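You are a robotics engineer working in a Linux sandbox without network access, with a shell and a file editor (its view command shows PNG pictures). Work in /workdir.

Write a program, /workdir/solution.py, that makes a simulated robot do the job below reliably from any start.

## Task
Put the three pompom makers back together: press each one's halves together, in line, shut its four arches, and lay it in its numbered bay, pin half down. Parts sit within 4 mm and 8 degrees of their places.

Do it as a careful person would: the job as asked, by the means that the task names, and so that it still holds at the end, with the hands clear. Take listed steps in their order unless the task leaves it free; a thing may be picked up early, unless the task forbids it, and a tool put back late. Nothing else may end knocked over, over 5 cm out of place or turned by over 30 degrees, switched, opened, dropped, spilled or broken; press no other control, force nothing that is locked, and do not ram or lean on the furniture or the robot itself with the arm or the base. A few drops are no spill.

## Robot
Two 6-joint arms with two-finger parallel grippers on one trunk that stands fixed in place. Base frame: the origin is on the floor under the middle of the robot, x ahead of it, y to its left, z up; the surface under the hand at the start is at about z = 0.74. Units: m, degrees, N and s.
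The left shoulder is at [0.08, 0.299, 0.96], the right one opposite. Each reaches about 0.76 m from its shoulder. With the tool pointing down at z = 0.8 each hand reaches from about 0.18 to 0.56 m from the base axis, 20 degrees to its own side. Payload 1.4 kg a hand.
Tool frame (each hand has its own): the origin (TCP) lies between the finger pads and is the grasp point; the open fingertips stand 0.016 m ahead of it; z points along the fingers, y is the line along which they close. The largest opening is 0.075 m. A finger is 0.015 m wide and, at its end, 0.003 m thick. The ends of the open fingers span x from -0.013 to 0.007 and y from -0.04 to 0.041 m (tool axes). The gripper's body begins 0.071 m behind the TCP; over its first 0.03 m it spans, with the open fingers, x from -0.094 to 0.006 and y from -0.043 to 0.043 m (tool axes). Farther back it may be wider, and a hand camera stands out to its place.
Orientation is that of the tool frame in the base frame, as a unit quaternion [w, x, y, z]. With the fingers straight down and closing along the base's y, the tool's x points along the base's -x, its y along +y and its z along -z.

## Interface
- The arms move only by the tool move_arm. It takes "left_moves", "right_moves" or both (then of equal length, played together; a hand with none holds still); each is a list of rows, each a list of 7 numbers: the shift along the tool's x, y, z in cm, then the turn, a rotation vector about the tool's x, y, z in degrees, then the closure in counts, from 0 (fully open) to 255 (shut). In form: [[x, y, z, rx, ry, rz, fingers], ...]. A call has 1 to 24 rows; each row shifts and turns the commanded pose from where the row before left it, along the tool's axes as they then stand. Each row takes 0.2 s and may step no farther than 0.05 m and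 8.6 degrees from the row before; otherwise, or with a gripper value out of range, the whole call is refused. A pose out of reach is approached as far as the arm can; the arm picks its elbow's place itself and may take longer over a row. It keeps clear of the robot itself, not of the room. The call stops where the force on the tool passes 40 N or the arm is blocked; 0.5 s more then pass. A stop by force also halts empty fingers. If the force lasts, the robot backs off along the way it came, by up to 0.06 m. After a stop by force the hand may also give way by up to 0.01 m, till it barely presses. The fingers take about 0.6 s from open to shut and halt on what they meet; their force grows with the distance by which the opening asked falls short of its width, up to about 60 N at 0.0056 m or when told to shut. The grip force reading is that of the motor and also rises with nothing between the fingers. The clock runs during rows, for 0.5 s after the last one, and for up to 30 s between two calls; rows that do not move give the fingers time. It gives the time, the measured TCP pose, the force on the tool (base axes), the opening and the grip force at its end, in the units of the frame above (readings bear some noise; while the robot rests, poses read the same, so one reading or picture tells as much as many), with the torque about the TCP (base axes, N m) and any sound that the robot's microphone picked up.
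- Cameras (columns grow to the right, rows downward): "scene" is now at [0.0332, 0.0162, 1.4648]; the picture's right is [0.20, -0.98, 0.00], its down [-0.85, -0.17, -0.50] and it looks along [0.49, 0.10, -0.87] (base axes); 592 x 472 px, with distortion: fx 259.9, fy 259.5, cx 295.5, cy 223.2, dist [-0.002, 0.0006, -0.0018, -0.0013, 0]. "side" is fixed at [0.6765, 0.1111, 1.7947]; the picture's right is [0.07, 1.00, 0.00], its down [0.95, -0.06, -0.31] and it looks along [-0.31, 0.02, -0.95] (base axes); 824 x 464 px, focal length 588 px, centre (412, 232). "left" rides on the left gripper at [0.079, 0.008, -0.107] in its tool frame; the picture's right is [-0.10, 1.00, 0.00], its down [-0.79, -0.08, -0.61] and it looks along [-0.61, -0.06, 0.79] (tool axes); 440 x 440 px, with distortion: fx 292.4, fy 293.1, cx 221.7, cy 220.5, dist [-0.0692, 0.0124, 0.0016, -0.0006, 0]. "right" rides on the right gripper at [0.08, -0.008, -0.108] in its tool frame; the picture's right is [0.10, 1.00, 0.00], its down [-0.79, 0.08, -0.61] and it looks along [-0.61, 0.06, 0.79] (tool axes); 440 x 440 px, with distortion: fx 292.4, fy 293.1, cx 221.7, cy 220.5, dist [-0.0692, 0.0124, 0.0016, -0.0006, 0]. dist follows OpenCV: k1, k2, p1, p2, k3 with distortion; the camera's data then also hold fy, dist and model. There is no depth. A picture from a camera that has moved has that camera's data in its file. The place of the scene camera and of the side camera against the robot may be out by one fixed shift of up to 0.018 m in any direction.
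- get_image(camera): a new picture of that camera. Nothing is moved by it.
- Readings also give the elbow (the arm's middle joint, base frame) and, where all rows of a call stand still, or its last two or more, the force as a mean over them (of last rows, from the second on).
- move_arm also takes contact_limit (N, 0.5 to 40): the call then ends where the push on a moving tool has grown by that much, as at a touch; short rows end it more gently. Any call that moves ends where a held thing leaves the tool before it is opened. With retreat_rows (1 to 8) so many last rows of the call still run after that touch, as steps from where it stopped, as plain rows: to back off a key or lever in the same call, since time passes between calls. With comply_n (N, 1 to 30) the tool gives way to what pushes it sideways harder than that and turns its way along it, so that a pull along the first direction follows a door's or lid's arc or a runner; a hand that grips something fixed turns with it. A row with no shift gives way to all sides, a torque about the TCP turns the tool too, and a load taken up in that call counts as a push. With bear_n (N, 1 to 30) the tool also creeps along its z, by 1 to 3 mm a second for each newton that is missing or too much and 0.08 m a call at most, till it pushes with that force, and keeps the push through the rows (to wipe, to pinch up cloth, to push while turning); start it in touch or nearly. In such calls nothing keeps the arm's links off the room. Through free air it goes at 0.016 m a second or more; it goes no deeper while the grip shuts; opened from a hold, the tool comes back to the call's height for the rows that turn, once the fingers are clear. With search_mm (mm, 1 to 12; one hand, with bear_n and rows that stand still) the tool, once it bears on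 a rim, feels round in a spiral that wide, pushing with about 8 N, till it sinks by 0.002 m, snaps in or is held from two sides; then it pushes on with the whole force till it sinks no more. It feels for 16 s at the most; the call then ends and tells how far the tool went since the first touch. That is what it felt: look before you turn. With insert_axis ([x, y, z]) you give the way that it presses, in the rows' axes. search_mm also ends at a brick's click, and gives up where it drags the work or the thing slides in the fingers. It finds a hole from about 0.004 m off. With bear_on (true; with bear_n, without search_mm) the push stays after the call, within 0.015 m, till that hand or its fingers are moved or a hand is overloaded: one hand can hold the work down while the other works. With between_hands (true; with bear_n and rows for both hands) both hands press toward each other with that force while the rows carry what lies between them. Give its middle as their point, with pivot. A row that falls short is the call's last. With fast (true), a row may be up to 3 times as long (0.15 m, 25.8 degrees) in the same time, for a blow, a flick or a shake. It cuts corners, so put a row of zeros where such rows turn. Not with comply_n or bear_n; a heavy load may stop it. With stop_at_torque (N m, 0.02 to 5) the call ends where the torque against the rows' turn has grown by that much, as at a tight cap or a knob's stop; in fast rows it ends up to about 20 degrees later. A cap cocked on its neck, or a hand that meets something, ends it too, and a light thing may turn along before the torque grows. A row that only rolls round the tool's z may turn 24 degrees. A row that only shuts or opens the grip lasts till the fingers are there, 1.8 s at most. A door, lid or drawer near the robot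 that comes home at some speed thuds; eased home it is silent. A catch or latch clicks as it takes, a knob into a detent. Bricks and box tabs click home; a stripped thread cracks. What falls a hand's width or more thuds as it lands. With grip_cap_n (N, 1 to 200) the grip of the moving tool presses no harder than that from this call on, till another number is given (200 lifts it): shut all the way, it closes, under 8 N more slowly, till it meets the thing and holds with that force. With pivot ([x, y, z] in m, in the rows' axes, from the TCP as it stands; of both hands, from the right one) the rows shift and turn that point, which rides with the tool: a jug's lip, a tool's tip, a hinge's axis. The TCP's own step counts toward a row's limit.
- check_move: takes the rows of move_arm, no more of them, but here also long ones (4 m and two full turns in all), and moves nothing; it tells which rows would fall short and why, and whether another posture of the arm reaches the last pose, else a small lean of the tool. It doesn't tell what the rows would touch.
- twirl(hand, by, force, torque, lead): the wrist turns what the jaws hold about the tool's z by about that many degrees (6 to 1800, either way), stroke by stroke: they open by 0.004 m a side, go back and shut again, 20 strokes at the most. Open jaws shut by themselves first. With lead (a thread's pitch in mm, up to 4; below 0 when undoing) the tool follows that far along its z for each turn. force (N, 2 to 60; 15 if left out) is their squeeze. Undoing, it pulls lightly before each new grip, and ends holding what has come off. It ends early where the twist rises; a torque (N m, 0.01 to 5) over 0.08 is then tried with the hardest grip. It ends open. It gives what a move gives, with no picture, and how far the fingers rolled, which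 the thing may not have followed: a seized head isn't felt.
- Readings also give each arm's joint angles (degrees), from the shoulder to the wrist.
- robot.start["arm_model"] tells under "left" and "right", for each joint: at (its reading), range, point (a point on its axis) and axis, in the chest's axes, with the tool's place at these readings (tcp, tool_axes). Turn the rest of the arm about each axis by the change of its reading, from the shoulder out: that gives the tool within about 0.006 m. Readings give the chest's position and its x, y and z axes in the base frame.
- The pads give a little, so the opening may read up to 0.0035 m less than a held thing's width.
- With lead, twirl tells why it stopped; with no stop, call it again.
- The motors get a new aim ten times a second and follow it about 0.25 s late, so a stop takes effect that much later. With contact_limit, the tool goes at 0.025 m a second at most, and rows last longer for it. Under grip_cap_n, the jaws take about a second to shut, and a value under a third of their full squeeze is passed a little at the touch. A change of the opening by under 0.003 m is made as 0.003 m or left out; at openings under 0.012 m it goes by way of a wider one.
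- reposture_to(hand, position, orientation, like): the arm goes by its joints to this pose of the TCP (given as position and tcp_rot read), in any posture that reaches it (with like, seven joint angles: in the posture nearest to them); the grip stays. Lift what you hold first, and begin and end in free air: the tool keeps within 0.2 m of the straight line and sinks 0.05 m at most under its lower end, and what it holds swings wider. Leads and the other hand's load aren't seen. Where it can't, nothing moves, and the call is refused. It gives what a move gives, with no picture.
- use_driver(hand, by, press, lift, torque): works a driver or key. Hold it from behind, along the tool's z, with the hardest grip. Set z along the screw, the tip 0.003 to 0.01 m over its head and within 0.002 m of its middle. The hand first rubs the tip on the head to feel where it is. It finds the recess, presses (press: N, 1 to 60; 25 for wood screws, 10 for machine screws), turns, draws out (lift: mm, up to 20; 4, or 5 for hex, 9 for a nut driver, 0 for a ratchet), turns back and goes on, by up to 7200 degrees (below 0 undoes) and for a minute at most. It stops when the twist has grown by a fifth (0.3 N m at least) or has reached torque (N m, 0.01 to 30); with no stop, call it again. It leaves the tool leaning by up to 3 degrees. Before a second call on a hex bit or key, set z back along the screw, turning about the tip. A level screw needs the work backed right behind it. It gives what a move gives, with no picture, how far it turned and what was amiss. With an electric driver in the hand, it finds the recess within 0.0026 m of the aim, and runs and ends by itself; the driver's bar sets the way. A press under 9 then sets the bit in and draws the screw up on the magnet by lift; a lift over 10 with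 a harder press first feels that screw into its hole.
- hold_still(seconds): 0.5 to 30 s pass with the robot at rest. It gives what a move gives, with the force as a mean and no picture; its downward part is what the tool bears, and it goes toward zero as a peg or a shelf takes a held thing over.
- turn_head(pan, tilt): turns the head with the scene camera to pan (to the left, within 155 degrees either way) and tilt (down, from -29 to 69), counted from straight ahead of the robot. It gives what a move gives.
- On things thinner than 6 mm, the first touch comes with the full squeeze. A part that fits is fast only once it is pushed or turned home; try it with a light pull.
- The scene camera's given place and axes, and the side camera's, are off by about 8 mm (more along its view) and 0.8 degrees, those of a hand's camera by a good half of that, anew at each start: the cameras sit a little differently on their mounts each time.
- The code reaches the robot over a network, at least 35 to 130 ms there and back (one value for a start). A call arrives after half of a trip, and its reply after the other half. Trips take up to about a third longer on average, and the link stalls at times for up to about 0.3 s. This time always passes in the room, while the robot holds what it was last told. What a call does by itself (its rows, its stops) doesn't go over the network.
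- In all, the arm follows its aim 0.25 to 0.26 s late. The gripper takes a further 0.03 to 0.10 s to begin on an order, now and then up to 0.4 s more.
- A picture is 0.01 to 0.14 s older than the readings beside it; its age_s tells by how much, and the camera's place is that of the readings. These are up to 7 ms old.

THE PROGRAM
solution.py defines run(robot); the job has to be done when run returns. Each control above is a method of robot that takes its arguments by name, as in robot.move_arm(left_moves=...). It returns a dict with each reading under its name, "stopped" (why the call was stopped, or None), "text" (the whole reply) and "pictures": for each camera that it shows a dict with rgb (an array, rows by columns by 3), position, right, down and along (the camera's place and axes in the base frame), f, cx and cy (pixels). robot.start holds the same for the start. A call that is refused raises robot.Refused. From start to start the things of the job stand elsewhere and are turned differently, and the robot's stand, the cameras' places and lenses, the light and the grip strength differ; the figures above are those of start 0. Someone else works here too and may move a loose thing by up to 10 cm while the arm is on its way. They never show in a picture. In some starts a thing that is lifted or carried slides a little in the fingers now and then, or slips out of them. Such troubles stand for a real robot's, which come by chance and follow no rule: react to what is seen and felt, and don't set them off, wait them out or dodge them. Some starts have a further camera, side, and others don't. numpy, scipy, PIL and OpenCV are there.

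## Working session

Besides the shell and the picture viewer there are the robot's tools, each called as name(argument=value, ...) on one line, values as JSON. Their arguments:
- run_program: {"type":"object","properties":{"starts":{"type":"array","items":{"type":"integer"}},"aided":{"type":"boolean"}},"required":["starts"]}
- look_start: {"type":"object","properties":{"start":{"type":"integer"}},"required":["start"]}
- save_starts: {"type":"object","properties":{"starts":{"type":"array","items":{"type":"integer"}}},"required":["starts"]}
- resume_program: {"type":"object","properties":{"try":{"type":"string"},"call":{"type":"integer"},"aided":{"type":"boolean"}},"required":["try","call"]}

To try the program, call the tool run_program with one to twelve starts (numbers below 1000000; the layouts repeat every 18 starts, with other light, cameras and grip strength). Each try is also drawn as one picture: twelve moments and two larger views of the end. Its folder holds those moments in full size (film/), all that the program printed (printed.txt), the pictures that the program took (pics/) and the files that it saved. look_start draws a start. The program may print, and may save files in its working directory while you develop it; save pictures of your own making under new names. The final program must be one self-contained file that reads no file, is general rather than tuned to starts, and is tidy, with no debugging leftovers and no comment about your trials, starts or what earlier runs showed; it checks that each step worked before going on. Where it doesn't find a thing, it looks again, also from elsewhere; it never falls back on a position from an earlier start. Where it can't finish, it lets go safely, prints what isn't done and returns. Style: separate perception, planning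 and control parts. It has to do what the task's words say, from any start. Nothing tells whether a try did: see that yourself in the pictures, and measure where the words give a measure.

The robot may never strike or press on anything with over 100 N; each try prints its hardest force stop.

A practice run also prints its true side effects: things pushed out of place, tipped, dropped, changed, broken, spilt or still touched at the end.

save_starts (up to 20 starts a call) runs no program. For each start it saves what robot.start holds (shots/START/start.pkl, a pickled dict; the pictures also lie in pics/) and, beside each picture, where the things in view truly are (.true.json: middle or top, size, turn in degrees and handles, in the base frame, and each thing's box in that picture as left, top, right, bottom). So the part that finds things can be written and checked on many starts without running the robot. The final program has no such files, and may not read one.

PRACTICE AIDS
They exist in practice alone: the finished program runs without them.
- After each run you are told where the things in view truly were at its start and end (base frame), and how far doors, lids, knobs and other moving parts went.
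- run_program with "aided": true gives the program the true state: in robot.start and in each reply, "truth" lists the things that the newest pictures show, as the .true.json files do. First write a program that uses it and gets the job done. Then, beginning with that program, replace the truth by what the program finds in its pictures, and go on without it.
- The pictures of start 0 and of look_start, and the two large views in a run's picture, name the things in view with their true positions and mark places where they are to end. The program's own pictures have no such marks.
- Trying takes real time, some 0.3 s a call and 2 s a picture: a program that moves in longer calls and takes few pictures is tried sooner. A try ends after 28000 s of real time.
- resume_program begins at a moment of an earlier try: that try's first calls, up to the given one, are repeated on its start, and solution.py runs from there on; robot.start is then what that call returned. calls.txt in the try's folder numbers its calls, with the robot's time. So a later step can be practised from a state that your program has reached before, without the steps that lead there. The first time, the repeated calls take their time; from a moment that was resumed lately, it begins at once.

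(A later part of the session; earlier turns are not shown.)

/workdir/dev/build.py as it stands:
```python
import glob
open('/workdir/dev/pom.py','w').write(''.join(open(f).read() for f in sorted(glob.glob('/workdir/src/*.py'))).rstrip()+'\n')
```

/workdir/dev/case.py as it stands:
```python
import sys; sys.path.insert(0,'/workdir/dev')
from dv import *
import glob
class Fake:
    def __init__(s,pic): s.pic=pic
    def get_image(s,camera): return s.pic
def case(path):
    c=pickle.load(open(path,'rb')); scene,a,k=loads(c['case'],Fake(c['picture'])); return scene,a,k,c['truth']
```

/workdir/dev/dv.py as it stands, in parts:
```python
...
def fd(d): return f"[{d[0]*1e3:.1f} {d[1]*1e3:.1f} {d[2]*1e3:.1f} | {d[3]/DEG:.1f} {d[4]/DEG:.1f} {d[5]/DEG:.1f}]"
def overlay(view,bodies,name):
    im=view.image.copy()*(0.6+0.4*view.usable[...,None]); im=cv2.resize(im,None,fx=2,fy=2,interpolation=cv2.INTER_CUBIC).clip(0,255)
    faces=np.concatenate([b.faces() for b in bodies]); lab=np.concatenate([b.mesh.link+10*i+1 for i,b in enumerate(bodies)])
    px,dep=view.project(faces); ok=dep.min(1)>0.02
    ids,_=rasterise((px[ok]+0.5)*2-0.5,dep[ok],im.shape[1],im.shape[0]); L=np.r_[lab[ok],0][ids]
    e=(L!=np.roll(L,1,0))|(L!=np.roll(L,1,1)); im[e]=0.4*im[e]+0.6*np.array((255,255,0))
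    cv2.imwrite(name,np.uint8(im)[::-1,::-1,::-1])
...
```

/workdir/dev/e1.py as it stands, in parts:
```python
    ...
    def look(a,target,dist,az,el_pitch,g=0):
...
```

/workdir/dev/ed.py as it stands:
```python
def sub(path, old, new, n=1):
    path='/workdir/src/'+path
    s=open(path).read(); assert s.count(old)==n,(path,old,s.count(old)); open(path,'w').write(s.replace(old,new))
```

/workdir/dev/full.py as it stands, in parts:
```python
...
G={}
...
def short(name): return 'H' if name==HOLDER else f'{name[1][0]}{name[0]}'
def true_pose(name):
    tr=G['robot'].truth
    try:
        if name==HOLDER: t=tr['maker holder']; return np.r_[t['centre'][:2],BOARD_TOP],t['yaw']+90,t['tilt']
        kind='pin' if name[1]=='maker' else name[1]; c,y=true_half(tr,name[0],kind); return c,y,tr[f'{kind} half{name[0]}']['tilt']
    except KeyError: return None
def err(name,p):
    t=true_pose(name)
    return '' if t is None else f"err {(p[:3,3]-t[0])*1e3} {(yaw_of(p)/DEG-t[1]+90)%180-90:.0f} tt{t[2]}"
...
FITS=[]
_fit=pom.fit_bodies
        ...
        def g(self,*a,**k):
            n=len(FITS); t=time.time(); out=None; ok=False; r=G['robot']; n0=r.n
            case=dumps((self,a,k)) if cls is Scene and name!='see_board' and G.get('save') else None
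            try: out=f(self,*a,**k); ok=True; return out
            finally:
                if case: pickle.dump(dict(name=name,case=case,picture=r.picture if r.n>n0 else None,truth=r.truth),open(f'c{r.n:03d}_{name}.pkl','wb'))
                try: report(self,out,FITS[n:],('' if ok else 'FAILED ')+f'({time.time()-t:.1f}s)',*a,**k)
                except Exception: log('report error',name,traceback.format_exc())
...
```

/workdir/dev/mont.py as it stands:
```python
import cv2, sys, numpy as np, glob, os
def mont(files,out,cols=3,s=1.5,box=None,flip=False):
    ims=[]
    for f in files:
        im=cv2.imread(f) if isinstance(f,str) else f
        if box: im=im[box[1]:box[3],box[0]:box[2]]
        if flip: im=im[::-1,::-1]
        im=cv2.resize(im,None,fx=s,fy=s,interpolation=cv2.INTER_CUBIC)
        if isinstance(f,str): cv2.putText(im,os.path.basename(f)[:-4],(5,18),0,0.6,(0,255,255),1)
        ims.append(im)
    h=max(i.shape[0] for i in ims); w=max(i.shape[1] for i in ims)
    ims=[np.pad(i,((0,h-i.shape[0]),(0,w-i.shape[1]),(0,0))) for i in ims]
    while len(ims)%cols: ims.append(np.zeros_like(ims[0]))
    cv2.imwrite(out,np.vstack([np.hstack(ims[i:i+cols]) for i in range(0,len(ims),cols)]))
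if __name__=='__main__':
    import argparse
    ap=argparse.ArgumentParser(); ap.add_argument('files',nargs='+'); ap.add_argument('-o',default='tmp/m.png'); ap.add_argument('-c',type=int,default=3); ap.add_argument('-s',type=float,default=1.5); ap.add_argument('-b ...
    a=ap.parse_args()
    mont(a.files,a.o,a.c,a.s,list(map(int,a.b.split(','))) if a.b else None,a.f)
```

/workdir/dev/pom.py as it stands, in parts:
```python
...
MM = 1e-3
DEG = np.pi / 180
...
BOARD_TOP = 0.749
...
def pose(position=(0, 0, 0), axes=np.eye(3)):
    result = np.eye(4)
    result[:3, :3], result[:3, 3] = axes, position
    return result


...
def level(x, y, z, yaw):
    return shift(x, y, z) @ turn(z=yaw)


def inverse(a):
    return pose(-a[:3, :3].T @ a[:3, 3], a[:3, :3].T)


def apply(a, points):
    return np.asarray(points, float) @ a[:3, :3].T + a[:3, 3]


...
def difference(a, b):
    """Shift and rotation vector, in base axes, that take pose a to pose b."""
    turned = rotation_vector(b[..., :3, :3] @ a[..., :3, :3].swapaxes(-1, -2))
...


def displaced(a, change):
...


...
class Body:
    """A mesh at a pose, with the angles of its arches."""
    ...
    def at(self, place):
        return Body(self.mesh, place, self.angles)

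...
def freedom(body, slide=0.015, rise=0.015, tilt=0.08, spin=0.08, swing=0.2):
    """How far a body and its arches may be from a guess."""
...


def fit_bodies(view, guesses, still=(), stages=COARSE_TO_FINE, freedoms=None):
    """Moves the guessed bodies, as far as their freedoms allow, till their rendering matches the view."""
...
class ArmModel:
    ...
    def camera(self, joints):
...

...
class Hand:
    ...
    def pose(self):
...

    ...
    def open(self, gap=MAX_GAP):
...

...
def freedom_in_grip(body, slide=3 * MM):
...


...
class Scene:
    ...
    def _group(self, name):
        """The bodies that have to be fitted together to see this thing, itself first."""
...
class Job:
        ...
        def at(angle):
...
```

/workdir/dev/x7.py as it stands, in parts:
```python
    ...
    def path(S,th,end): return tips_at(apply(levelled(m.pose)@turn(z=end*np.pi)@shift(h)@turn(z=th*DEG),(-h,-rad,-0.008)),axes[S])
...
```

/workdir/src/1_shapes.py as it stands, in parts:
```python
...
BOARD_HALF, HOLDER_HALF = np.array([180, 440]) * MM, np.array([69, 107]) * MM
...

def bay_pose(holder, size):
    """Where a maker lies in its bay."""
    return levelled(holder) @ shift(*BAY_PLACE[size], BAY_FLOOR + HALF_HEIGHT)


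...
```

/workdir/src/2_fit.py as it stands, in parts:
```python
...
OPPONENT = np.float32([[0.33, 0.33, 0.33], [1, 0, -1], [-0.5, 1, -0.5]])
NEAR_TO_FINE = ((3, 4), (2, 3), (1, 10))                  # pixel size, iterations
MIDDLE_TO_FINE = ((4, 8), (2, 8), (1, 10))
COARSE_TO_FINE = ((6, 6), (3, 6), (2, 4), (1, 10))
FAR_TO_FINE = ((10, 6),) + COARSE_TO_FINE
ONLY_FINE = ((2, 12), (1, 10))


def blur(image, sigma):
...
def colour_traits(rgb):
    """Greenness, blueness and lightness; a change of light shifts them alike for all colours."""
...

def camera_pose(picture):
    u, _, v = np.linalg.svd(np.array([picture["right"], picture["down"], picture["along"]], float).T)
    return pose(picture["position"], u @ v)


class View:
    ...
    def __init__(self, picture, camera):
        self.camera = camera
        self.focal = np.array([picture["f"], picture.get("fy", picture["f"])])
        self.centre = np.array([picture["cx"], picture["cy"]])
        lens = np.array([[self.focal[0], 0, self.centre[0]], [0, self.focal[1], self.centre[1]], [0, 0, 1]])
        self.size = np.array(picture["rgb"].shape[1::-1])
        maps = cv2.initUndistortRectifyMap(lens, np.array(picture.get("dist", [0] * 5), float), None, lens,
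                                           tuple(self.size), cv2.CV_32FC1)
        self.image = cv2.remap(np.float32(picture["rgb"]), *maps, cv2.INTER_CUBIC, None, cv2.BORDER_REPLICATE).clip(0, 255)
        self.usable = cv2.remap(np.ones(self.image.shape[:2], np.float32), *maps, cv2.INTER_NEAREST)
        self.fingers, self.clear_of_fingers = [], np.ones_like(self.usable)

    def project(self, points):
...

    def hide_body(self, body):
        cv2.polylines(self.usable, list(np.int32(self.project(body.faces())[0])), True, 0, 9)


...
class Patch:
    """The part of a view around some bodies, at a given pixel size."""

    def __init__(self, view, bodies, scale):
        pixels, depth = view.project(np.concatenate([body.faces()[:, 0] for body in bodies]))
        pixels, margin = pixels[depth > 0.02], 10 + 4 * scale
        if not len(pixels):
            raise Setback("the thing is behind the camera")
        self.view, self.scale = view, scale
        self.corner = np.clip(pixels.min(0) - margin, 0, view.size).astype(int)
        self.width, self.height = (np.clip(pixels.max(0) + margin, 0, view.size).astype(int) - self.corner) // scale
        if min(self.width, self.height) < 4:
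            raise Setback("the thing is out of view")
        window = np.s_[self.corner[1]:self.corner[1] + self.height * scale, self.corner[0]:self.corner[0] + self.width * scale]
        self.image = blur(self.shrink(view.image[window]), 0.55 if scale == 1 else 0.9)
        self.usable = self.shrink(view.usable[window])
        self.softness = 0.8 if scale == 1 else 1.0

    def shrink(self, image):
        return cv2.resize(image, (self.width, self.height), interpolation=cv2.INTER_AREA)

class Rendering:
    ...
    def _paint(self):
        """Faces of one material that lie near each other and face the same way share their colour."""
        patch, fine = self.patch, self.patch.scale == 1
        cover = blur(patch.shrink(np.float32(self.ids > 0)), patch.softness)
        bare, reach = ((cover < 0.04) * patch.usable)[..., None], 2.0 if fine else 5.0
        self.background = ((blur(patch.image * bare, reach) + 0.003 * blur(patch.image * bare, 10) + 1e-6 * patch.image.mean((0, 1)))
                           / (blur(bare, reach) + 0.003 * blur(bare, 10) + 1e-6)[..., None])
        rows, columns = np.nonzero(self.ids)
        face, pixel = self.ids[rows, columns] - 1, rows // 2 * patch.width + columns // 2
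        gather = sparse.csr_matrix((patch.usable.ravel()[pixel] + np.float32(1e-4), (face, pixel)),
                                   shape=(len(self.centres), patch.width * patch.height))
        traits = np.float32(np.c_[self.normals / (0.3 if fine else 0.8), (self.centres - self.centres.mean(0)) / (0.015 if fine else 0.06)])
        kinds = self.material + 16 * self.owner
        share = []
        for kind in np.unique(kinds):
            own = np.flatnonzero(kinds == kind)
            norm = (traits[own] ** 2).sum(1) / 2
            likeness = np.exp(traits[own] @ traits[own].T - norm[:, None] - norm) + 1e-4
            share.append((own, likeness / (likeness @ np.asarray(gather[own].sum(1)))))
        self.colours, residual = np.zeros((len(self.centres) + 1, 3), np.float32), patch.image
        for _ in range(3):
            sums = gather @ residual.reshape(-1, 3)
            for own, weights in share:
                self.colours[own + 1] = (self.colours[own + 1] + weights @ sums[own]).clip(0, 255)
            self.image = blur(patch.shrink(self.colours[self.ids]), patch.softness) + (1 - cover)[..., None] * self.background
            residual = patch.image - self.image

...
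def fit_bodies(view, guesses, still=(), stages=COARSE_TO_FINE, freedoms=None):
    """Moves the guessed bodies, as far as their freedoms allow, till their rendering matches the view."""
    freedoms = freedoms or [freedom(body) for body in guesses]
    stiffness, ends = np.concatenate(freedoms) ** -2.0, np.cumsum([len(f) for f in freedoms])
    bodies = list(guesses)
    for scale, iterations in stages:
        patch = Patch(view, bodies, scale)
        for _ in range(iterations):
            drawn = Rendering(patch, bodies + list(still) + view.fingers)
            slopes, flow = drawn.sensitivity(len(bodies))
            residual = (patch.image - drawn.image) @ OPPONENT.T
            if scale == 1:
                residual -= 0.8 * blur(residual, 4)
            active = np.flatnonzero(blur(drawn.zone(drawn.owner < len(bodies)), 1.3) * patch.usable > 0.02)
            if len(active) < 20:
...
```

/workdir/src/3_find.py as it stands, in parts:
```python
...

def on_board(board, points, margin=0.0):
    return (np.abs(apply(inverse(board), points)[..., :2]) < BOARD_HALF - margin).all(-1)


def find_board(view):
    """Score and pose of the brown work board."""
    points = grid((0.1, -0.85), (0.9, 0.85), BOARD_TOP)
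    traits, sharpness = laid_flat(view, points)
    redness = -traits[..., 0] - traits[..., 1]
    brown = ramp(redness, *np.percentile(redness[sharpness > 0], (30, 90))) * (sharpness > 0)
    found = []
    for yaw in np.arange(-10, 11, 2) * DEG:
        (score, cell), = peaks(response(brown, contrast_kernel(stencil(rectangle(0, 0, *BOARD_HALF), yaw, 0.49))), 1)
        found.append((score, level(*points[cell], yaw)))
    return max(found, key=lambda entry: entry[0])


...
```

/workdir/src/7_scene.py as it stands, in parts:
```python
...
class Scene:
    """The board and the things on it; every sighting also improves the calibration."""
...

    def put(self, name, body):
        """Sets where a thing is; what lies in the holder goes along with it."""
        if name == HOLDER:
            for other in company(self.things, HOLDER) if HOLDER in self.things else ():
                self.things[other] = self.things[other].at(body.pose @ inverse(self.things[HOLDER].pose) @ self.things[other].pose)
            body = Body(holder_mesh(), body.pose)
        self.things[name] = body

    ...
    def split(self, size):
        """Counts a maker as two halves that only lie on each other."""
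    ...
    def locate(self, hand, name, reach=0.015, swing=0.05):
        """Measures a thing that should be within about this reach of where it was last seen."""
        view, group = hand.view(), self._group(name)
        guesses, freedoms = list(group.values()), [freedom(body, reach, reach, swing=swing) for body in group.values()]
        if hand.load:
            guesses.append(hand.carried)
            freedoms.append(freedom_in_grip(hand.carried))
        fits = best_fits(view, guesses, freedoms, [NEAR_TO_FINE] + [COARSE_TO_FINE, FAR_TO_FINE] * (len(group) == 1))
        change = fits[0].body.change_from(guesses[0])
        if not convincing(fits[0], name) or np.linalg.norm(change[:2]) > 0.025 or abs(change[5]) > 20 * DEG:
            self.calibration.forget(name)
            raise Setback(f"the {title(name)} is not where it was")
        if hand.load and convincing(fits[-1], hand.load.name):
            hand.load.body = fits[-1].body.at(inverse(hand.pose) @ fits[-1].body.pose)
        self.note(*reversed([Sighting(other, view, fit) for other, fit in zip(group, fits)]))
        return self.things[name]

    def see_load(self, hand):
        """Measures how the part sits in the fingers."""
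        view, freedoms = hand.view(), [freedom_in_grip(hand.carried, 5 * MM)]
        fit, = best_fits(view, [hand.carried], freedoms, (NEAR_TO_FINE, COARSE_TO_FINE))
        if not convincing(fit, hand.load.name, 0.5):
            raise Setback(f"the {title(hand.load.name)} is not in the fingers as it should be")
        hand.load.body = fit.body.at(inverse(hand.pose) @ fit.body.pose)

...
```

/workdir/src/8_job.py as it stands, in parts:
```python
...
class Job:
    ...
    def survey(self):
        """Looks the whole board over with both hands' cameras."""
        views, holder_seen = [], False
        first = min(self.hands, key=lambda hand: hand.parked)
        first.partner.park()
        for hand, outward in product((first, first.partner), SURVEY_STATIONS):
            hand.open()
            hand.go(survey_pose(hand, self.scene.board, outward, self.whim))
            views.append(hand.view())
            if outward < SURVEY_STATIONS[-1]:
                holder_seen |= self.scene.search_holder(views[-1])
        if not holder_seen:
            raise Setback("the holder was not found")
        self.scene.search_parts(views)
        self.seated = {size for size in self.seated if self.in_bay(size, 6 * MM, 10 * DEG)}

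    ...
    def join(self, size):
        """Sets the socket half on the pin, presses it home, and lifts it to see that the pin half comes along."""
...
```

View /workdir/tmp/m.jpg

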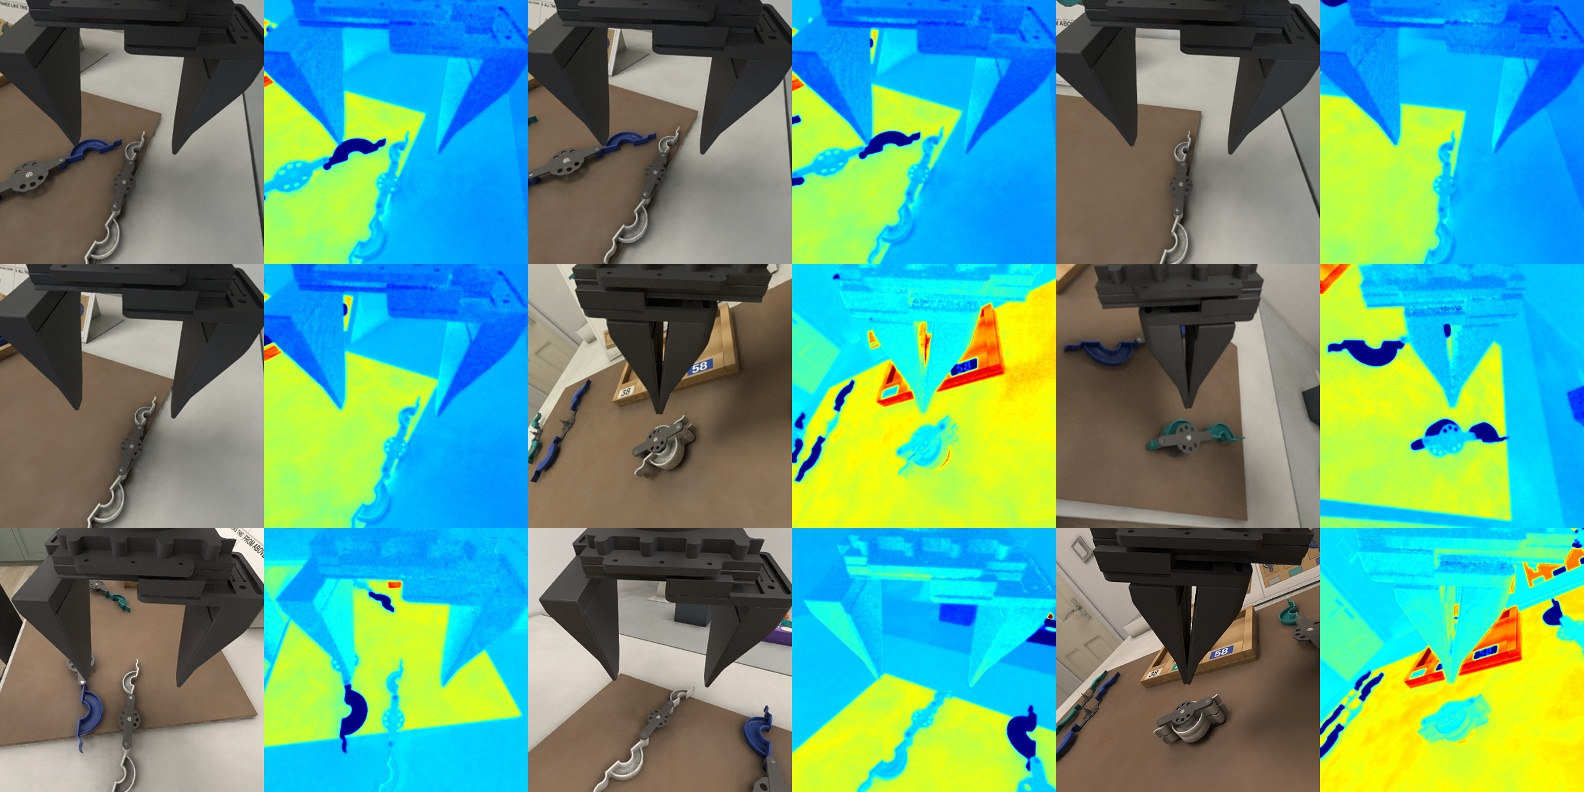

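```bash
cd /workdir/dev; export OMP_NUM_THREADS=1; cp -r ../src ../tmp/src_023; cat > /tmp/p.py <<'EOF'
import sys; sys.path.insert(0,'/workdir/dev')
from ed import sub
sub('2_fit.py','''def camera_pose(picture):''','''def redness_of(traits):
    return -traits[..., 0] - traits[..., 1]


def filled_in(image, known, reach):
    """The image as carried over from its known pixels to all others."""
    known = known[..., None]
    return ((blur(image * known, reach) + 0.003 * blur(image * known, 10) + 1e-6 * image.mean((0, 1)))
            / (blur(known, reach) + 0.003 * blur(known, 10) + 1e-6)[..., None])


def camera_pose(picture):''')
sub('2_fit.py','''        self.fingers, self.clear_of_fingers = [], np.ones_like(self.usable)
''','''        self.fingers, self.clear_of_fingers, self.board = [], np.ones_like(self.usable), np.ones_like(self.usable)
''')
sub('2_fit.py','''    def hide_body(self, body):''','''    def mark_board(self, board):
        """Finds the pixels behind which the board lies: the hull of the brown ones near where it should be."""
        pixels = np.dstack(np.meshgrid(*map(np.arange, self.size)))
        rays = np.dstack([(pixels - self.centre) / self.focal, np.ones(pixels.shape[:2])]) @ self.camera[:3, :3].T
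        ground = self.camera[:3, 3] + rays * (BOARD_TOP - self.camera[2, 3]) / np.minimum(rays[..., 2:], -1e-3)
        redness = redness_of(colour_traits(blur(self.image, 0.8)))
        inner = on_board(board, ground, 0.03) & (self.usable * self.clear_of_fingers > 0)
        if inner.sum() > 2000:
            brown = on_board(board, ground, -0.03) & (np.abs(redness - np.median(redness[inner])) < 0.16)
            brown = cv2.findNonZero(cv2.morphologyEx(np.uint8(brown), cv2.MORPH_OPEN, np.ones((3, 3))))
            self.board = cv2.fillConvexPoly(np.zeros_like(self.usable), cv2.convexHull(brown), 1)

    def hide_body(self, body):''')
sub('2_fit.py','''        self.softness = 0.8 if scale == 1 else 1.0
''','''        self.softness = 0.8 if scale == 1 else 1.0
        board = blur(self.shrink(view.board[window]), self.softness)
        self.grounds = [ground for ground in (board, 1 - board) if ground.max() > 0.01]
''')
sub('2_fit.py','''        bare, reach = ((cover < 0.04) * patch.usable)[..., None], 2.0 if fine else 5.0
        self.background = ((blur(patch.image * bare, reach) + 0.003 * blur(patch.image * bare, 10) + 1e-6 * patch.image.mean((0, 1)))
                           / (blur(bare, reach) + 0.003 * blur(bare, 10) + 1e-6)[..., None])
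''','''        bare = (cover < 0.04) * patch.usable
        self.background = sum(ground[..., None] * filled_in(patch.image, bare * (ground > 0.95), 2.0 if fine else 5.0)
                              for ground in patch.grounds)
''')
sub('3_find.py','''    redness = -traits[..., 0] - traits[..., 1]
''','''    redness = redness_of(traits)
''')
sub('3_find.py','''def on_board(board, points, margin=0.0):
    return (np.abs(apply(inverse(board), points)[..., :2]) < BOARD_HALF - margin).all(-1)


''','')
sub('1_shapes.py','''def bay_pose(holder, size):''','''def on_board(board, points, margin=0.0):
    return (np.abs(apply(inverse(board), points)[..., :2]) < BOARD_HALF - margin).all(-1)


def bay_pose(holder, size):''')
sub('7_scene.py','''    def put(self, name, body):''','''    def look(self, hand):
        view = hand.view()
        view.mark_board(self.board)
        return view

    def put(self, name, body):''')
sub('7_scene.py','''hand.view(), self.''','''self.look(hand), self.''',3)
sub('7_scene.py','''hand.view(), [''','''self.look(hand), [''')
sub('8_job.py','''views.append(hand.view())''','''views.append(self.scene.look(hand))''')
EOF
python /tmp/p.py; python build.py; cat > t1.py <<'EOF'
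"""Re-runs saved locate cases."""
from case import *
import full, pom
from full import FITS, fits_text, err, short, G
class R: n=0; last={}
def one(path,out=None):
    s,a,k,tr=case(path); r=R(); r.truth=tr; G['robot']=r; G['log']=open('/dev/null','w'); FITS.clear()
    name=a[1]; t=time.time()
    try: Scene.locate.__wrapped__(s,*a,**k); ok='ok  '
    except Setback as e: ok='FAIL'
    if not FITS: print(path[-35:],'no fit'); return
    v,gs,fs=max(FITS,key=lambda e:e[2][0].agreement)
    print(path.split('/')[-2][4:],path.split('/')[-1][:4],short(name),ok,f'{time.time()-t:.1f}s',' '.join(f'{e[2][0].agreement:.2f}' for e in FITS),fd(difference(gs[0].pose,fs[0].body.pose)),(fs[0].body.angles/DEG).round(),err(name,fs[0].body.pose),flush=True)
    if out: v.camera=v.cam0; v.usable=v.usable*(0.3+0.7*v.board); overlay(v,[f.body for f in fs],out)
if __name__=='__main__':
    os.chdir('/workdir/tmp')
    for i,x in enumerate(sys.argv[1:]):
        r,n=x.split(':'); one(glob.glob(f'/workdir/runs/{r if "_" in r else "023_start"+r}/c{int(n):03d}_locate.pkl')[0],f'/workdir/tmp/t{i}.jpg')
EOF
python t1.py 3:46 3:66 3:573 3:846 101:44 101:66 101:68 101:46; cd ..;  python dev/mont.py -o tmp/m.jpg -c 3 -s 0.6 tmp/t[0-5].jpg
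```

```text
start3 c046 s38 FAIL 1.5s 0.59 0.40 0.39 [-2.2 -3.0 13.9 | 0.5 2.6 1.5] [176. 166.] err [-2.76 -4.4  15.5 ] -4 tt0
start3 c066 s38 FAIL 1.5s 0.39 0.36 0.39 [6.4 -1.7 -11.8 | -4.9 -9.5 -3.3] [172. 159.] err [ -0.85  -6.85 -13.51] -3 tt0
start3 c573 s38 FAIL 1.6s 0.47 0.36 0.34 [-13.3 -2.5 17.0 | 1.1 -2.3 6.3] [166. 137.] err [-11.62  -6.39  15.2 ] 6 tt0
start3 c846 s38 ok   0.6s 0.76 [0.5 -7.2 3.8 | -2.9 -1.9 -6.7] [115. 172.] err [ 2.53 -2.76  2.69] -6 tt0
start101 c044 s38 ok   0.3s 0.85 [-3.1 -2.4 -3.5 | 1.0 0.8 0.8] [170. 168.] err [-4.8  -4.8  -3.34] -0 tt0
start101 c066 s38 ok   0.3s 0.84 [5.2 0.7 -1.9 | 0.3 -1.0 1.2] [171. 166.] err [-1.49 -3.92 -0.29] -1 tt0
start101 c068 s38 ok   0.5s 0.84 [-0.8 -1.7 -0.6 | 0.3 0.1 -0.1] [171. 166.] err [-3.18 -5.93 -1.07] -1 tt0
start101 c046 s38 FAIL 1.5s 0.50 0.33 0.48 [-1.6 15.6 -14.5 | 1.2 6.6 2.5] [164. 172.] err [-37.08 -18.06 -15.35] 0 tt0
```

View /workdir/tmp/m.jpg

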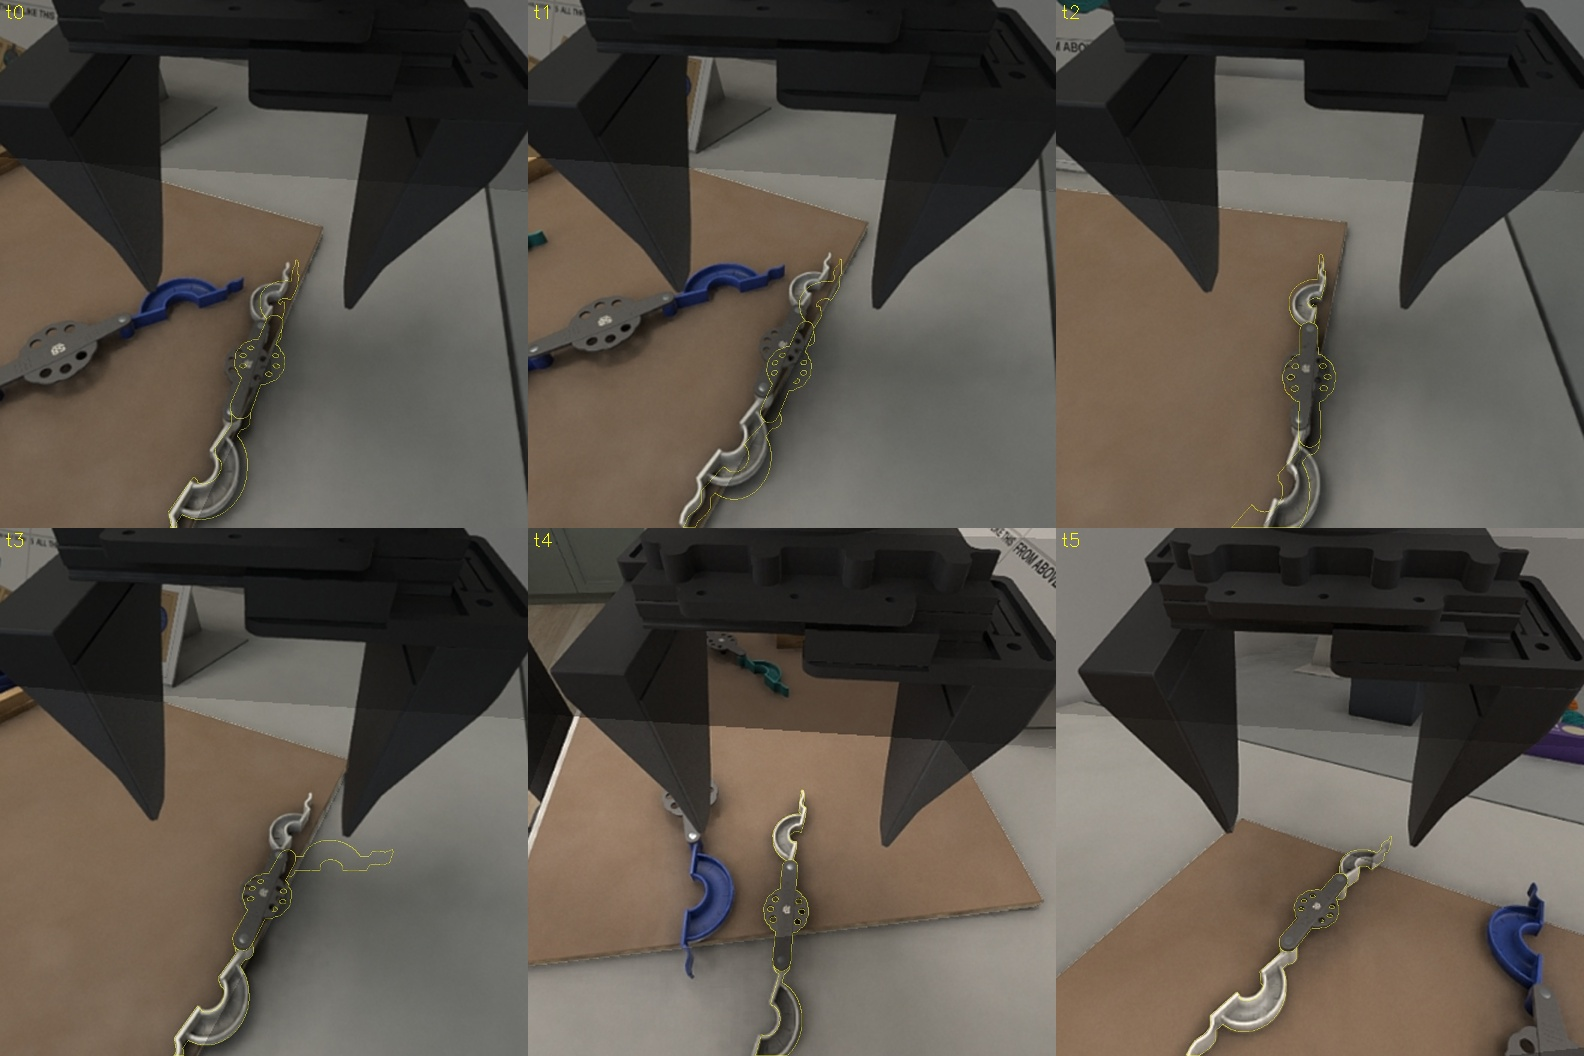

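```bash
cd /workdir/dev; export OMP_NUM_THREADS=1; cat > e3.py <<'EOF'
from case import *
import full
from full import G, true_pose
class R: n=0; last={}
for i,n in enumerate((46,66,573,846)):
    s,a,k,tr=case(f'/workdir/runs/023_start3/c{n:03d}_locate.pkl'); r=R(); r.truth=tr; G['robot']=r
    v=s.look(a[0]); c,y,_=true_pose(a[1]); g=s.things[a[1]]
    best=None
    for dx,dy in product((-4,0),(-6,-2,2,6)):
        b=Body(g.mesh,level(c[0]+dx*MM,c[1]+dy*MM,c[2],y*DEG),[WIDE_OPEN]*2)
        out=[]
        for st in (ONLY_FINE,NEAR_TO_FINE):
            f,=pom.fit_bodies(v,[b],(),st,[freedom(b,0.01,0.003,0.02,0.05,0.03)])
            out.append(f'{f.agreement:.2f} {fd(difference(level(*c,y*DEG),f.body.pose))}')
            if best is None or f.agreement>best.agreement: best=f
        print(n,dx,dy,*out)
    overlay(v,[best.body],f'/workdir/tmp/t{i}.jpg')
EOF
python e3.py; cd ..;  python dev/mont.py -o tmp/m.jpg -c 4 -s 1.0 -b 250,380,640,880 tmp/t[0-3].jpg
```

```text
46 -4 -6 0.41 [-6.7 -2.6 -4.4 | 1.3 -0.6 -0.2] 0.41 [-6.8 -2.7 -3.8 | 1.4 -0.5 -0.3]
46 -4 -2 0.41 [-6.6 -2.5 -4.4 | 1.3 -0.6 -0.1] 0.41 [-6.8 -2.7 -3.8 | 1.5 -0.4 -0.3]
46 -4 2 0.59 [-0.4 2.1 2.8 | -0.6 -0.7 2.5] 0.35 [-0.9 -2.4 -7.0 | 0.6 1.2 0.6]
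46 -4 6 0.82 [-0.3 3.5 2.8 | -1.5 -0.2 -0.9] 0.60 [-0.6 2.4 3.1 | -0.9 -0.5 1.9]
46 0 -6 0.41 [-6.7 -2.6 -4.1 | 1.3 -0.5 -0.2] 0.40 [-7.0 -2.8 -2.6 | 1.5 -0.2 -0.3]
46 0 -2 0.41 [-6.8 -2.7 -3.5 | 1.4 -0.5 -0.2] 0.28 [-2.6 -3.0 -5.2 | 0.7 0.9 -0.1]
46 0 2 0.66 [0.4 4.1 1.2 | 0.6 -0.9 -0.6] 0.31 [-0.2 -1.3 -6.1 | 0.9 -0.6 2.1]
46 0 6 0.82 [-0.2 3.5 2.7 | -1.5 -0.3 -0.9] 0.59 [-1.1 2.5 3.8 | -0.9 -0.4 1.5]
66 -4 -6 0.32 [-0.3 -5.6 -7.7 | 0.1 0.1 -0.8] 0.32 [-0.3 -5.7 -7.6 | 0.2 0.0 -0.8]
66 -4 -2 0.61 [-2.3 -1.0 4.1 | -0.5 -0.5 2.7] 0.32 [0.0 -5.3 -7.4 | 0.3 0.1 -0.7]
66 -4 2 0.72 [-0.2 1.6 1.0 | -0.4 -1.2 -1.4] 0.62 [-3.1 -1.0 5.1 | -0.9 -0.3 2.1]
66 -4 6 0.76 [0.6 1.7 0.4 | 0.6 -0.7 -0.6] 0.84 [-1.2 1.0 2.9 | -0.2 -0.2 -0.8]
66 0 -6 0.31 [0.0 -5.4 -7.4 | 0.3 0.1 -0.8] 0.31 [0.1 -5.4 -7.1 | 0.3 -0.0 -0.8]
66 0 -2 0.61 [-2.2 -1.0 4.0 | -0.5 -0.5 2.7] 0.31 [0.3 -5.1 -6.9 | 0.5 0.1 -0.6]
66 0 2 0.72 [-0.2 1.6 1.0 | -0.4 -1.2 -1.4] 0.61 [-3.8 -0.7 6.1 | -1.1 -0.1 1.0]
66 0 6 0.73 [-0.7 1.1 2.3 | 0.2 -0.2 -0.4] 0.84 [-1.2 1.0 2.9 | -0.2 -0.2 -0.8]
573 -4 -6 0.46 [-7.1 -8.8 -2.2 | 0.3 0.4 0.3] 0.44 [-7.0 -8.9 -2.1 | 0.1 0.3 0.2]
573 -4 -2 0.77 [0.3 -2.2 -0.3 | -2.2 -0.8 0.2] 0.66 [-4.1 -3.4 6.1 | -1.9 0.7 1.5]
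573 -4 2 0.77 [0.3 -2.2 -0.2 | -2.1 -0.7 0.2] 0.69 [-1.3 -2.1 1.8 | -0.1 -0.1 0.7]
573 -4 6 0.80 [0.5 -2.1 -0.6 | -1.8 -0.7 0.3] 0.80 [0.5 -2.1 -0.5 | -1.8 -0.7 0.3]
573 0 -6 0.42 [-3.8 -8.6 -5.3 | 0.5 0.7 -0.1] 0.32 [-3.5 -8.7 1.5 | 0.1 0.7 -0.4]
573 0 -2 0.77 [0.2 -2.2 -0.2 | -2.2 -0.7 0.2] 0.65 [-3.8 -3.3 5.7 | -1.9 0.6 1.5]
573 0 2 0.77 [0.3 -2.2 -0.2 | -2.1 -0.7 0.2] 0.74 [0.3 -2.1 -0.3 | -2.0 -0.8 0.2]
573 0 6 0.79 [0.4 -2.1 -0.5 | -1.9 -0.7 0.3] 0.80 [0.5 -2.1 -0.6 | -1.9 -0.8 0.3]
846 -4 -6 0.39 [-3.8 -5.3 -7.4 | 1.2 -1.3 1.1] 0.39 [-3.9 -5.3 -7.1 | 1.3 -1.3 1.2]
846 -4 -2 0.59 [-0.7 -0.6 5.5 | -0.8 -0.1 2.0] 0.33 [-1.2 -5.6 -4.2 | 0.8 0.9 2.5]
846 -4 2 0.81 [2.2 0.9 1.6 | -1.0 -0.6 0.6] 0.65 [2.4 1.3 0.7 | 0.8 -1.1 0.7]
846 -4 6 0.80 [2.2 0.9 1.6 | -1.0 -0.6 0.6] 0.81 [2.2 0.9 1.6 | -1.0 -0.6 0.6]
846 0 -6 0.39 [-3.9 -5.3 -7.0 | 1.4 -1.3 1.2] 0.37 [-4.4 -5.3 -4.0 | 1.8 -0.7 1.8]
846 0 -2 0.70 [2.6 1.0 0.8 | -1.4 -1.2 0.3] 0.31 [1.4 -5.5 -4.8 | -0.4 0.9 0.9]
846 0 2 0.80 [2.2 0.9 1.6 | -1.0 -0.6 0.6] 0.68 [2.7 1.0 0.3 | -0.7 -1.4 0.9]
846 0 6 0.80 [2.2 0.9 1.6 | -1.0 -0.6 0.6] 0.80 [2.2 0.9 1.6 | -1.0 -0.6 0.6]
```

View /workdir/tmp/m.jpg

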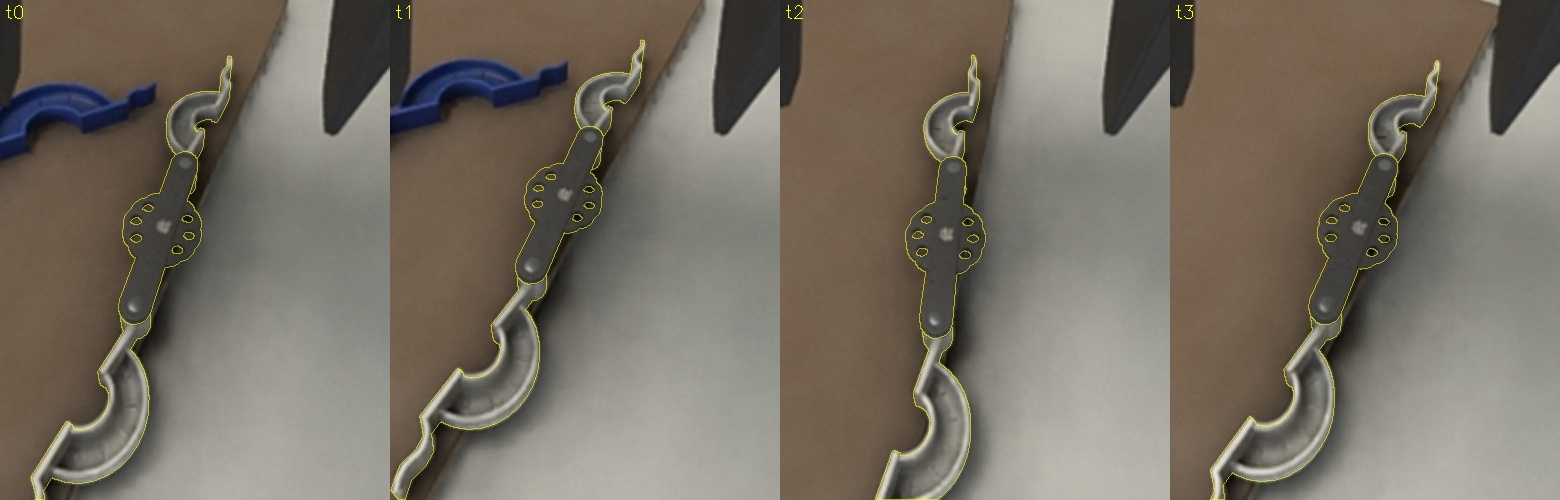

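```bash
cd /workdir/dev; export OMP_NUM_THREADS=1; cat > e4.py <<'EOF'
from case import *
import full, copy
from full import G, true_pose
class R: n=0; last={}
def shadeless(v,p=1.0):
    w=copy.copy(v); w.image=(v.image+8)*(100/(v.image.mean(2,keepdims=True)+8))**p; return w
for i,n in enumerate((46,66,573,846)):
    s,a,k,tr=case(f'/workdir/runs/023_start3/c{n:03d}_locate.pkl'); r=R(); r.truth=tr; G['robot']=r
    v=s.look(a[0]); c,y,_=true_pose(a[1]); g=s.things[a[1]]; w=shadeless(v)
    for dx,dy,dyaw in ((0,-6,0),(0,-2,-5),(-4,-10,3),(5,12,0),(10,-4,5),(None,0,0)):
        b=Body(g.mesh,level(c[0]+dx*MM,c[1]+dy*MM,c[2],(y+dyaw)*DEG),[WIDE_OPEN]*2) if dx is not None else g
        out=[]
        for st in (((3,6),(2,4)),((6,6),(3,6),(2,4))):
            f,=pom.fit_bodies(w,[b],(),st,[freedom(b,0.015,0.003,0.02,0.08,0.05)])
            f,=pom.fit_bodies(v,[f.body],(),((1,10),),[freedom(b,0.015,0.005,0.03,0.08,0.05)])
            out.append(f'{f.agreement:.2f} {fd(difference(level(*c,y*DEG),f.body.pose))}')
        print(n,dx,dy,dyaw,*out)
EOF
python e4.py
```

```text
46 0 -6 0 0.82 [-0.2 3.4 2.7 | -1.9 -0.3 -0.9] 0.82 [-0.2 3.4 2.7 | -1.8 -0.3 -0.9]
46 0 -2 -5 0.82 [-0.2 3.4 2.8 | -1.8 -0.3 -0.9] 0.82 [-0.2 3.4 2.8 | -1.8 -0.3 -0.9]
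46 -4 -10 3 0.82 [-0.2 3.4 2.8 | -1.8 -0.3 -0.8] 0.82 [-0.2 3.4 2.8 | -1.9 -0.3 -0.8]
46 5 12 0 0.82 [-0.2 3.4 2.8 | -1.9 -0.3 -0.8] 0.82 [-0.2 3.4 2.7 | -1.8 -0.3 -0.8]
46 10 -4 5 0.82 [-0.2 3.4 2.8 | -1.8 -0.3 -0.8] 0.82 [-0.2 3.4 2.8 | -1.8 -0.3 -0.9]
46 None 0 0 0.82 [-0.2 3.4 2.7 | -0.6 3.3 179.1] 0.82 [-0.2 3.4 2.7 | -0.6 3.3 179.1]
66 0 -6 0 0.84 [-1.2 1.0 2.8 | -0.2 -0.3 -0.8] 0.84 [-1.2 1.0 2.8 | -0.3 -0.3 -0.8]
66 0 -2 -5 0.84 [-1.2 1.0 2.8 | -0.3 -0.3 -0.8] 0.84 [-1.2 1.0 2.9 | -0.2 -0.3 -0.8]
66 -4 -10 3 0.84 [-1.2 1.0 2.9 | -0.2 -0.3 -0.8] 0.84 [-1.2 1.0 2.8 | -0.3 -0.3 -0.8]
66 5 12 0 0.84 [-1.2 1.0 2.8 | -0.3 -0.3 -0.8] 0.84 [-1.2 1.0 2.8 | -0.3 -0.3 -0.8]
66 10 -4 5 0.84 [-1.2 1.0 2.8 | -0.3 -0.3 -0.8] 0.84 [-1.2 1.0 2.9 | -0.2 -0.3 -0.8]
66 None 0 0 0.84 [-1.2 1.0 2.8 | -0.5 0.7 179.2] 0.84 [-1.2 1.0 2.8 | -0.5 0.7 179.2]
573 0 -6 0 0.81 [0.6 -2.1 -0.7 | -2.0 -0.8 0.3] 0.81 [0.6 -2.1 -0.7 | -2.0 -0.8 0.3]
573 0 -2 -5 0.81 [0.6 -2.1 -0.7 | -2.0 -0.8 0.3] 0.81 [0.6 -2.1 -0.7 | -1.9 -0.8 0.3]
573 -4 -10 3 0.81 [0.6 -2.1 -0.7 | -2.0 -0.8 0.3] 0.81 [0.6 -2.1 -0.7 | -2.0 -0.8 0.3]
573 5 12 0 0.67 [19.5 19.2 -1.9 | -0.7 3.7 -0.0] 0.81 [0.6 -2.1 -0.7 | -1.9 -0.8 0.3]
573 10 -4 5 0.81 [0.6 -2.2 -0.7 | -2.0 -0.8 0.3] 0.81 [0.6 -2.1 -0.7 | -1.9 -0.8 0.3]
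573 None 0 0 0.72 [-1.1 -2.0 1.6 | 0.2 -0.1 -179.8] 0.72 [-1.1 -2.0 1.6 | 0.2 -0.2 -179.8]
846 0 -6 0 0.81 [2.2 0.9 1.5 | -1.1 -0.7 0.6] 0.81 [2.2 0.9 1.5 | -1.0 -0.7 0.6]
846 0 -2 -5 0.81 [2.2 0.9 1.5 | -1.0 -0.7 0.6] 0.81 [2.2 0.9 1.5 | -1.0 -0.7 0.6]
846 -4 -10 3 0.81 [2.2 0.9 1.5 | -1.1 -0.7 0.6] 0.81 [2.2 0.9 1.5 | -1.0 -0.7 0.6]
846 5 12 0 0.81 [2.2 0.9 1.5 | -1.0 -0.7 0.6] 0.81 [2.2 0.9 1.5 | -1.0 -0.7 0.6]
846 10 -4 5 0.81 [2.2 0.9 1.5 | -1.0 -0.7 0.6] 0.81 [2.2 0.9 1.5 | -1.0 -0.7 0.6]
846 None 0 0 0.78 [2.2 0.5 1.2 | 0.6 -3.8 -179.9] 0.78 [2.2 0.6 1.2 | 0.5 -3.3 -179.7]
```

```bash
cd /workdir/dev; export OMP_NUM_THREADS=1; cat > /tmp/p.py <<'EOF'
import sys; sys.path.insert(0,'/workdir/dev')
from ed import sub
sub('2_fit.py','''NEAR_TO_FINE = ((3, 4), (2, 3), (1, 10))                  # pixel size, iterations
MIDDLE_TO_FINE = ((4, 8), (2, 8), (1, 10))
COARSE_TO_FINE = ((6, 6), (3, 6), (2, 4), (1, 10))
FAR_TO_FINE = ((10, 6),) + COARSE_TO_FINE
ONLY_FINE = ((2, 12), (1, 10))
''','''NEAR_TO_FINE = ((3, 4, 1), (2, 3, 1), (1, 10, 1))         # pixel size, iterations, share of light and shade that is kept
MIDDLE_TO_FINE = ((4, 8, 1), (2, 8, 1), (1, 10, 1))
COARSE_TO_FINE = ((6, 6, 1), (3, 6, 1), (2, 4, 1), (1, 10, 1))
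FAR_TO_FINE = ((10, 6, 1),) + COARSE_TO_FINE
ONLY_FINE = ((2, 12, 1), (1, 10, 1))
''')
sub('2_fit.py','def __init__(self, view, bodies, scale):','def __init__(self, view, bodies, scale, shade):')
sub('2_fit.py','''        self.image = blur(self.shrink(view.image[window]), 0.55 if scale == 1 else 0.9)
''','''        evened = (100 / (view.image[window].mean(2, keepdims=True) + 8)) ** (1 - shade)
        self.image = blur(self.shrink((view.image[window] + 8) * evened - 8), 0.55 if scale == 1 else 0.9)
''')
sub('2_fit.py','''    for scale, iterations in stages:
        patch = Patch(view, bodies, scale)''','''    for scale, iterations, shade in stages:
        patch = Patch(view, bodies, scale, shade)''')
EOF
python /tmp/p.py; python build.py; cat > b1.py <<'EOF'
from case import *
import full, copy
from full import G, true_pose, short
class R: n=0; last={}
S={'near':NEAR_TO_FINE,'coarse':COARSE_TO_FINE,'n0':((3,6,0),(2,4,0),(1,10,1)),'c0':((6,6,0),(3,6,0),(2,3,0),(1,10,1)),'c.2':((6,6,.2),(3,6,.2),(2,3,.2),(1,10,1)),'c0,1':((6,6,0),(3,6,0),(2,3,1),(1,10,1)),'f0':((10,6,0),(5,6,0),(3,4,0),(2,3,0.3),(1,10,1))}
files=sorted(glob.glob('/workdir/runs/023_*/c*_locate.pkl'))[int(sys.argv[1])::2]
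rng=np.random.default_rng(int(sys.argv[1])); res=[]
for f in files:
    s,a,k,tr=case(f); r=R(); r.truth=tr; G['robot']=r; hand,name=a[:2]
    v=s.look(hand); group=s._group(name); gs=list(group.values())
    t=true_pose(name)
    if t is None or np.linalg.norm(t[0]-gs[0].pose[:3,3])>0.015: continue
    d=np.r_[rng.uniform(-8,8,2)*MM,rng.uniform(-3,3)*MM,0,0,rng.uniform(-4,4)*DEG]*(1 if len(gs)==1 else 0.4)
    M=displaced(gs[0].pose,d)@inverse(gs[0].pose); gs=[g.at(M@g.pose) for g in gs]
    fr=[freedom(b,0.015,0.006,0.03,swing=0.05) for b in gs]
    if hand.load: gs.append(hand.carried); fr.append(freedom_in_grip(hand.carried))
    row=[];ts=[]
    for st in S.values():
        t0=time.time()
        try: row.append(full._fit(v,gs,(),st,fr)[0].agreement)
        except Setback: row.append(0)
        ts.append(time.time()-t0)
    res.append((f,short(name),len(group),hand.load is not None,row,ts))
pickle.dump((list(S),res),open(f'/workdir/tmp/b1_{sys.argv[1]}.pkl','wb'))
EOF
cat > b1r.py <<'EOF'
import pickle,numpy as np
np.set_printoptions(precision=2,suppress=True,linewidth=170)
res=[]
for i in (0,1): S,r=pickle.load(open(f'/workdir/tmp/b1_{i}.pkl','rb')); res+=r
A=np.array([r[4] for r in res]); ok=A>A.max(1,keepdims=True)-0.03; kinds=np.array([r[1]+('+' if r[2]>1 else '')+('L' if r[3] else '') for r in res])
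print(S,len(res)); print('time',np.mean([r[5] for r in res],0)); print('all',ok.mean(0))
for k in sorted(set(kinds)): m=kinds==k; print(k,m.sum(),ok[m].mean(0),'best',np.percentile(A[m].max(1),(0,25,50)))
EOF
time (python b1.py 0 & python b1.py 1; wait); python b1r.py
```

```text
['near', 'coarse', 'n0', 'c0', 'c.2', 'c0,1', 'f0'] 228
time [0.59 0.67 0.59 0.63 0.62 0.65 0.65]
all [0.86 0.85 0.93 0.95 0.94 0.92 0.93]
HL 14 [0.86 0.86 0.79 0.86 0.86 0.71 0.86] best [0.51 0.6  0.64]
m38 34 [0.91 0.88 0.94 1.   0.97 1.   0.97] best [0.75 0.79 0.8 ]
m38+ 1 [1. 0. 1. 1. 1. 1. 1.] best [0.75 0.75 0.75]
m48 37 [0.89 0.84 0.89 0.84 0.84 0.84 0.81] best [0.56 0.8  0.84]
m48+ 7 [0.43 0.43 1.   1.   1.   0.86 1.  ] best [0.79 0.8  0.81]
m58 22 [1. 1. 1. 1. 1. 1. 1.] best [0.8  0.83 0.85]
m58+ 8 [1.   0.88 0.88 0.88 0.88 0.88 0.88] best [0.79 0.82 0.84]
p38 24 [0.96 1.   0.96 1.   1.   1.   1.  ] best [0.92 0.94 0.95]
p38L 4 [0.25 0.5  0.75 0.75 0.75 0.5  0.75] best [0.56 0.68 0.78]
p48 10 [0.9 1.  0.9 1.  1.  1.  1. ] best [0.85 0.87 0.9 ]
p48L 4 [1. 1. 1. 1. 1. 1. 1.] best [0.88 0.91 0.93]
p58 14 [1. 1. 1. 1. 1. 1. 1.] best [0.86 0.89 0.9 ]
p58+ 4 [0.25 0.25 1.   1.   0.75 0.75 1.  ] best [0.79 0.83 0.86]
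p58L 4 [1. 1. 1. 1. 1. 1. 1.] best [0.88 0.92 0.93]
s38 20 [0.45 0.45 0.9  0.9  0.9  0.85 0.85] best [0.65 0.78 0.82]
s48 11 [1. 1. 1. 1. 1. 1. 1.] best [0.81 0.83 0.85]
s58 10 [1. 1. 1. 1. 1. 1. 1.] best [0.81 0.83 0.85]
real	8m40.965s
user	16m27.591s
sys	0m12.425s
```

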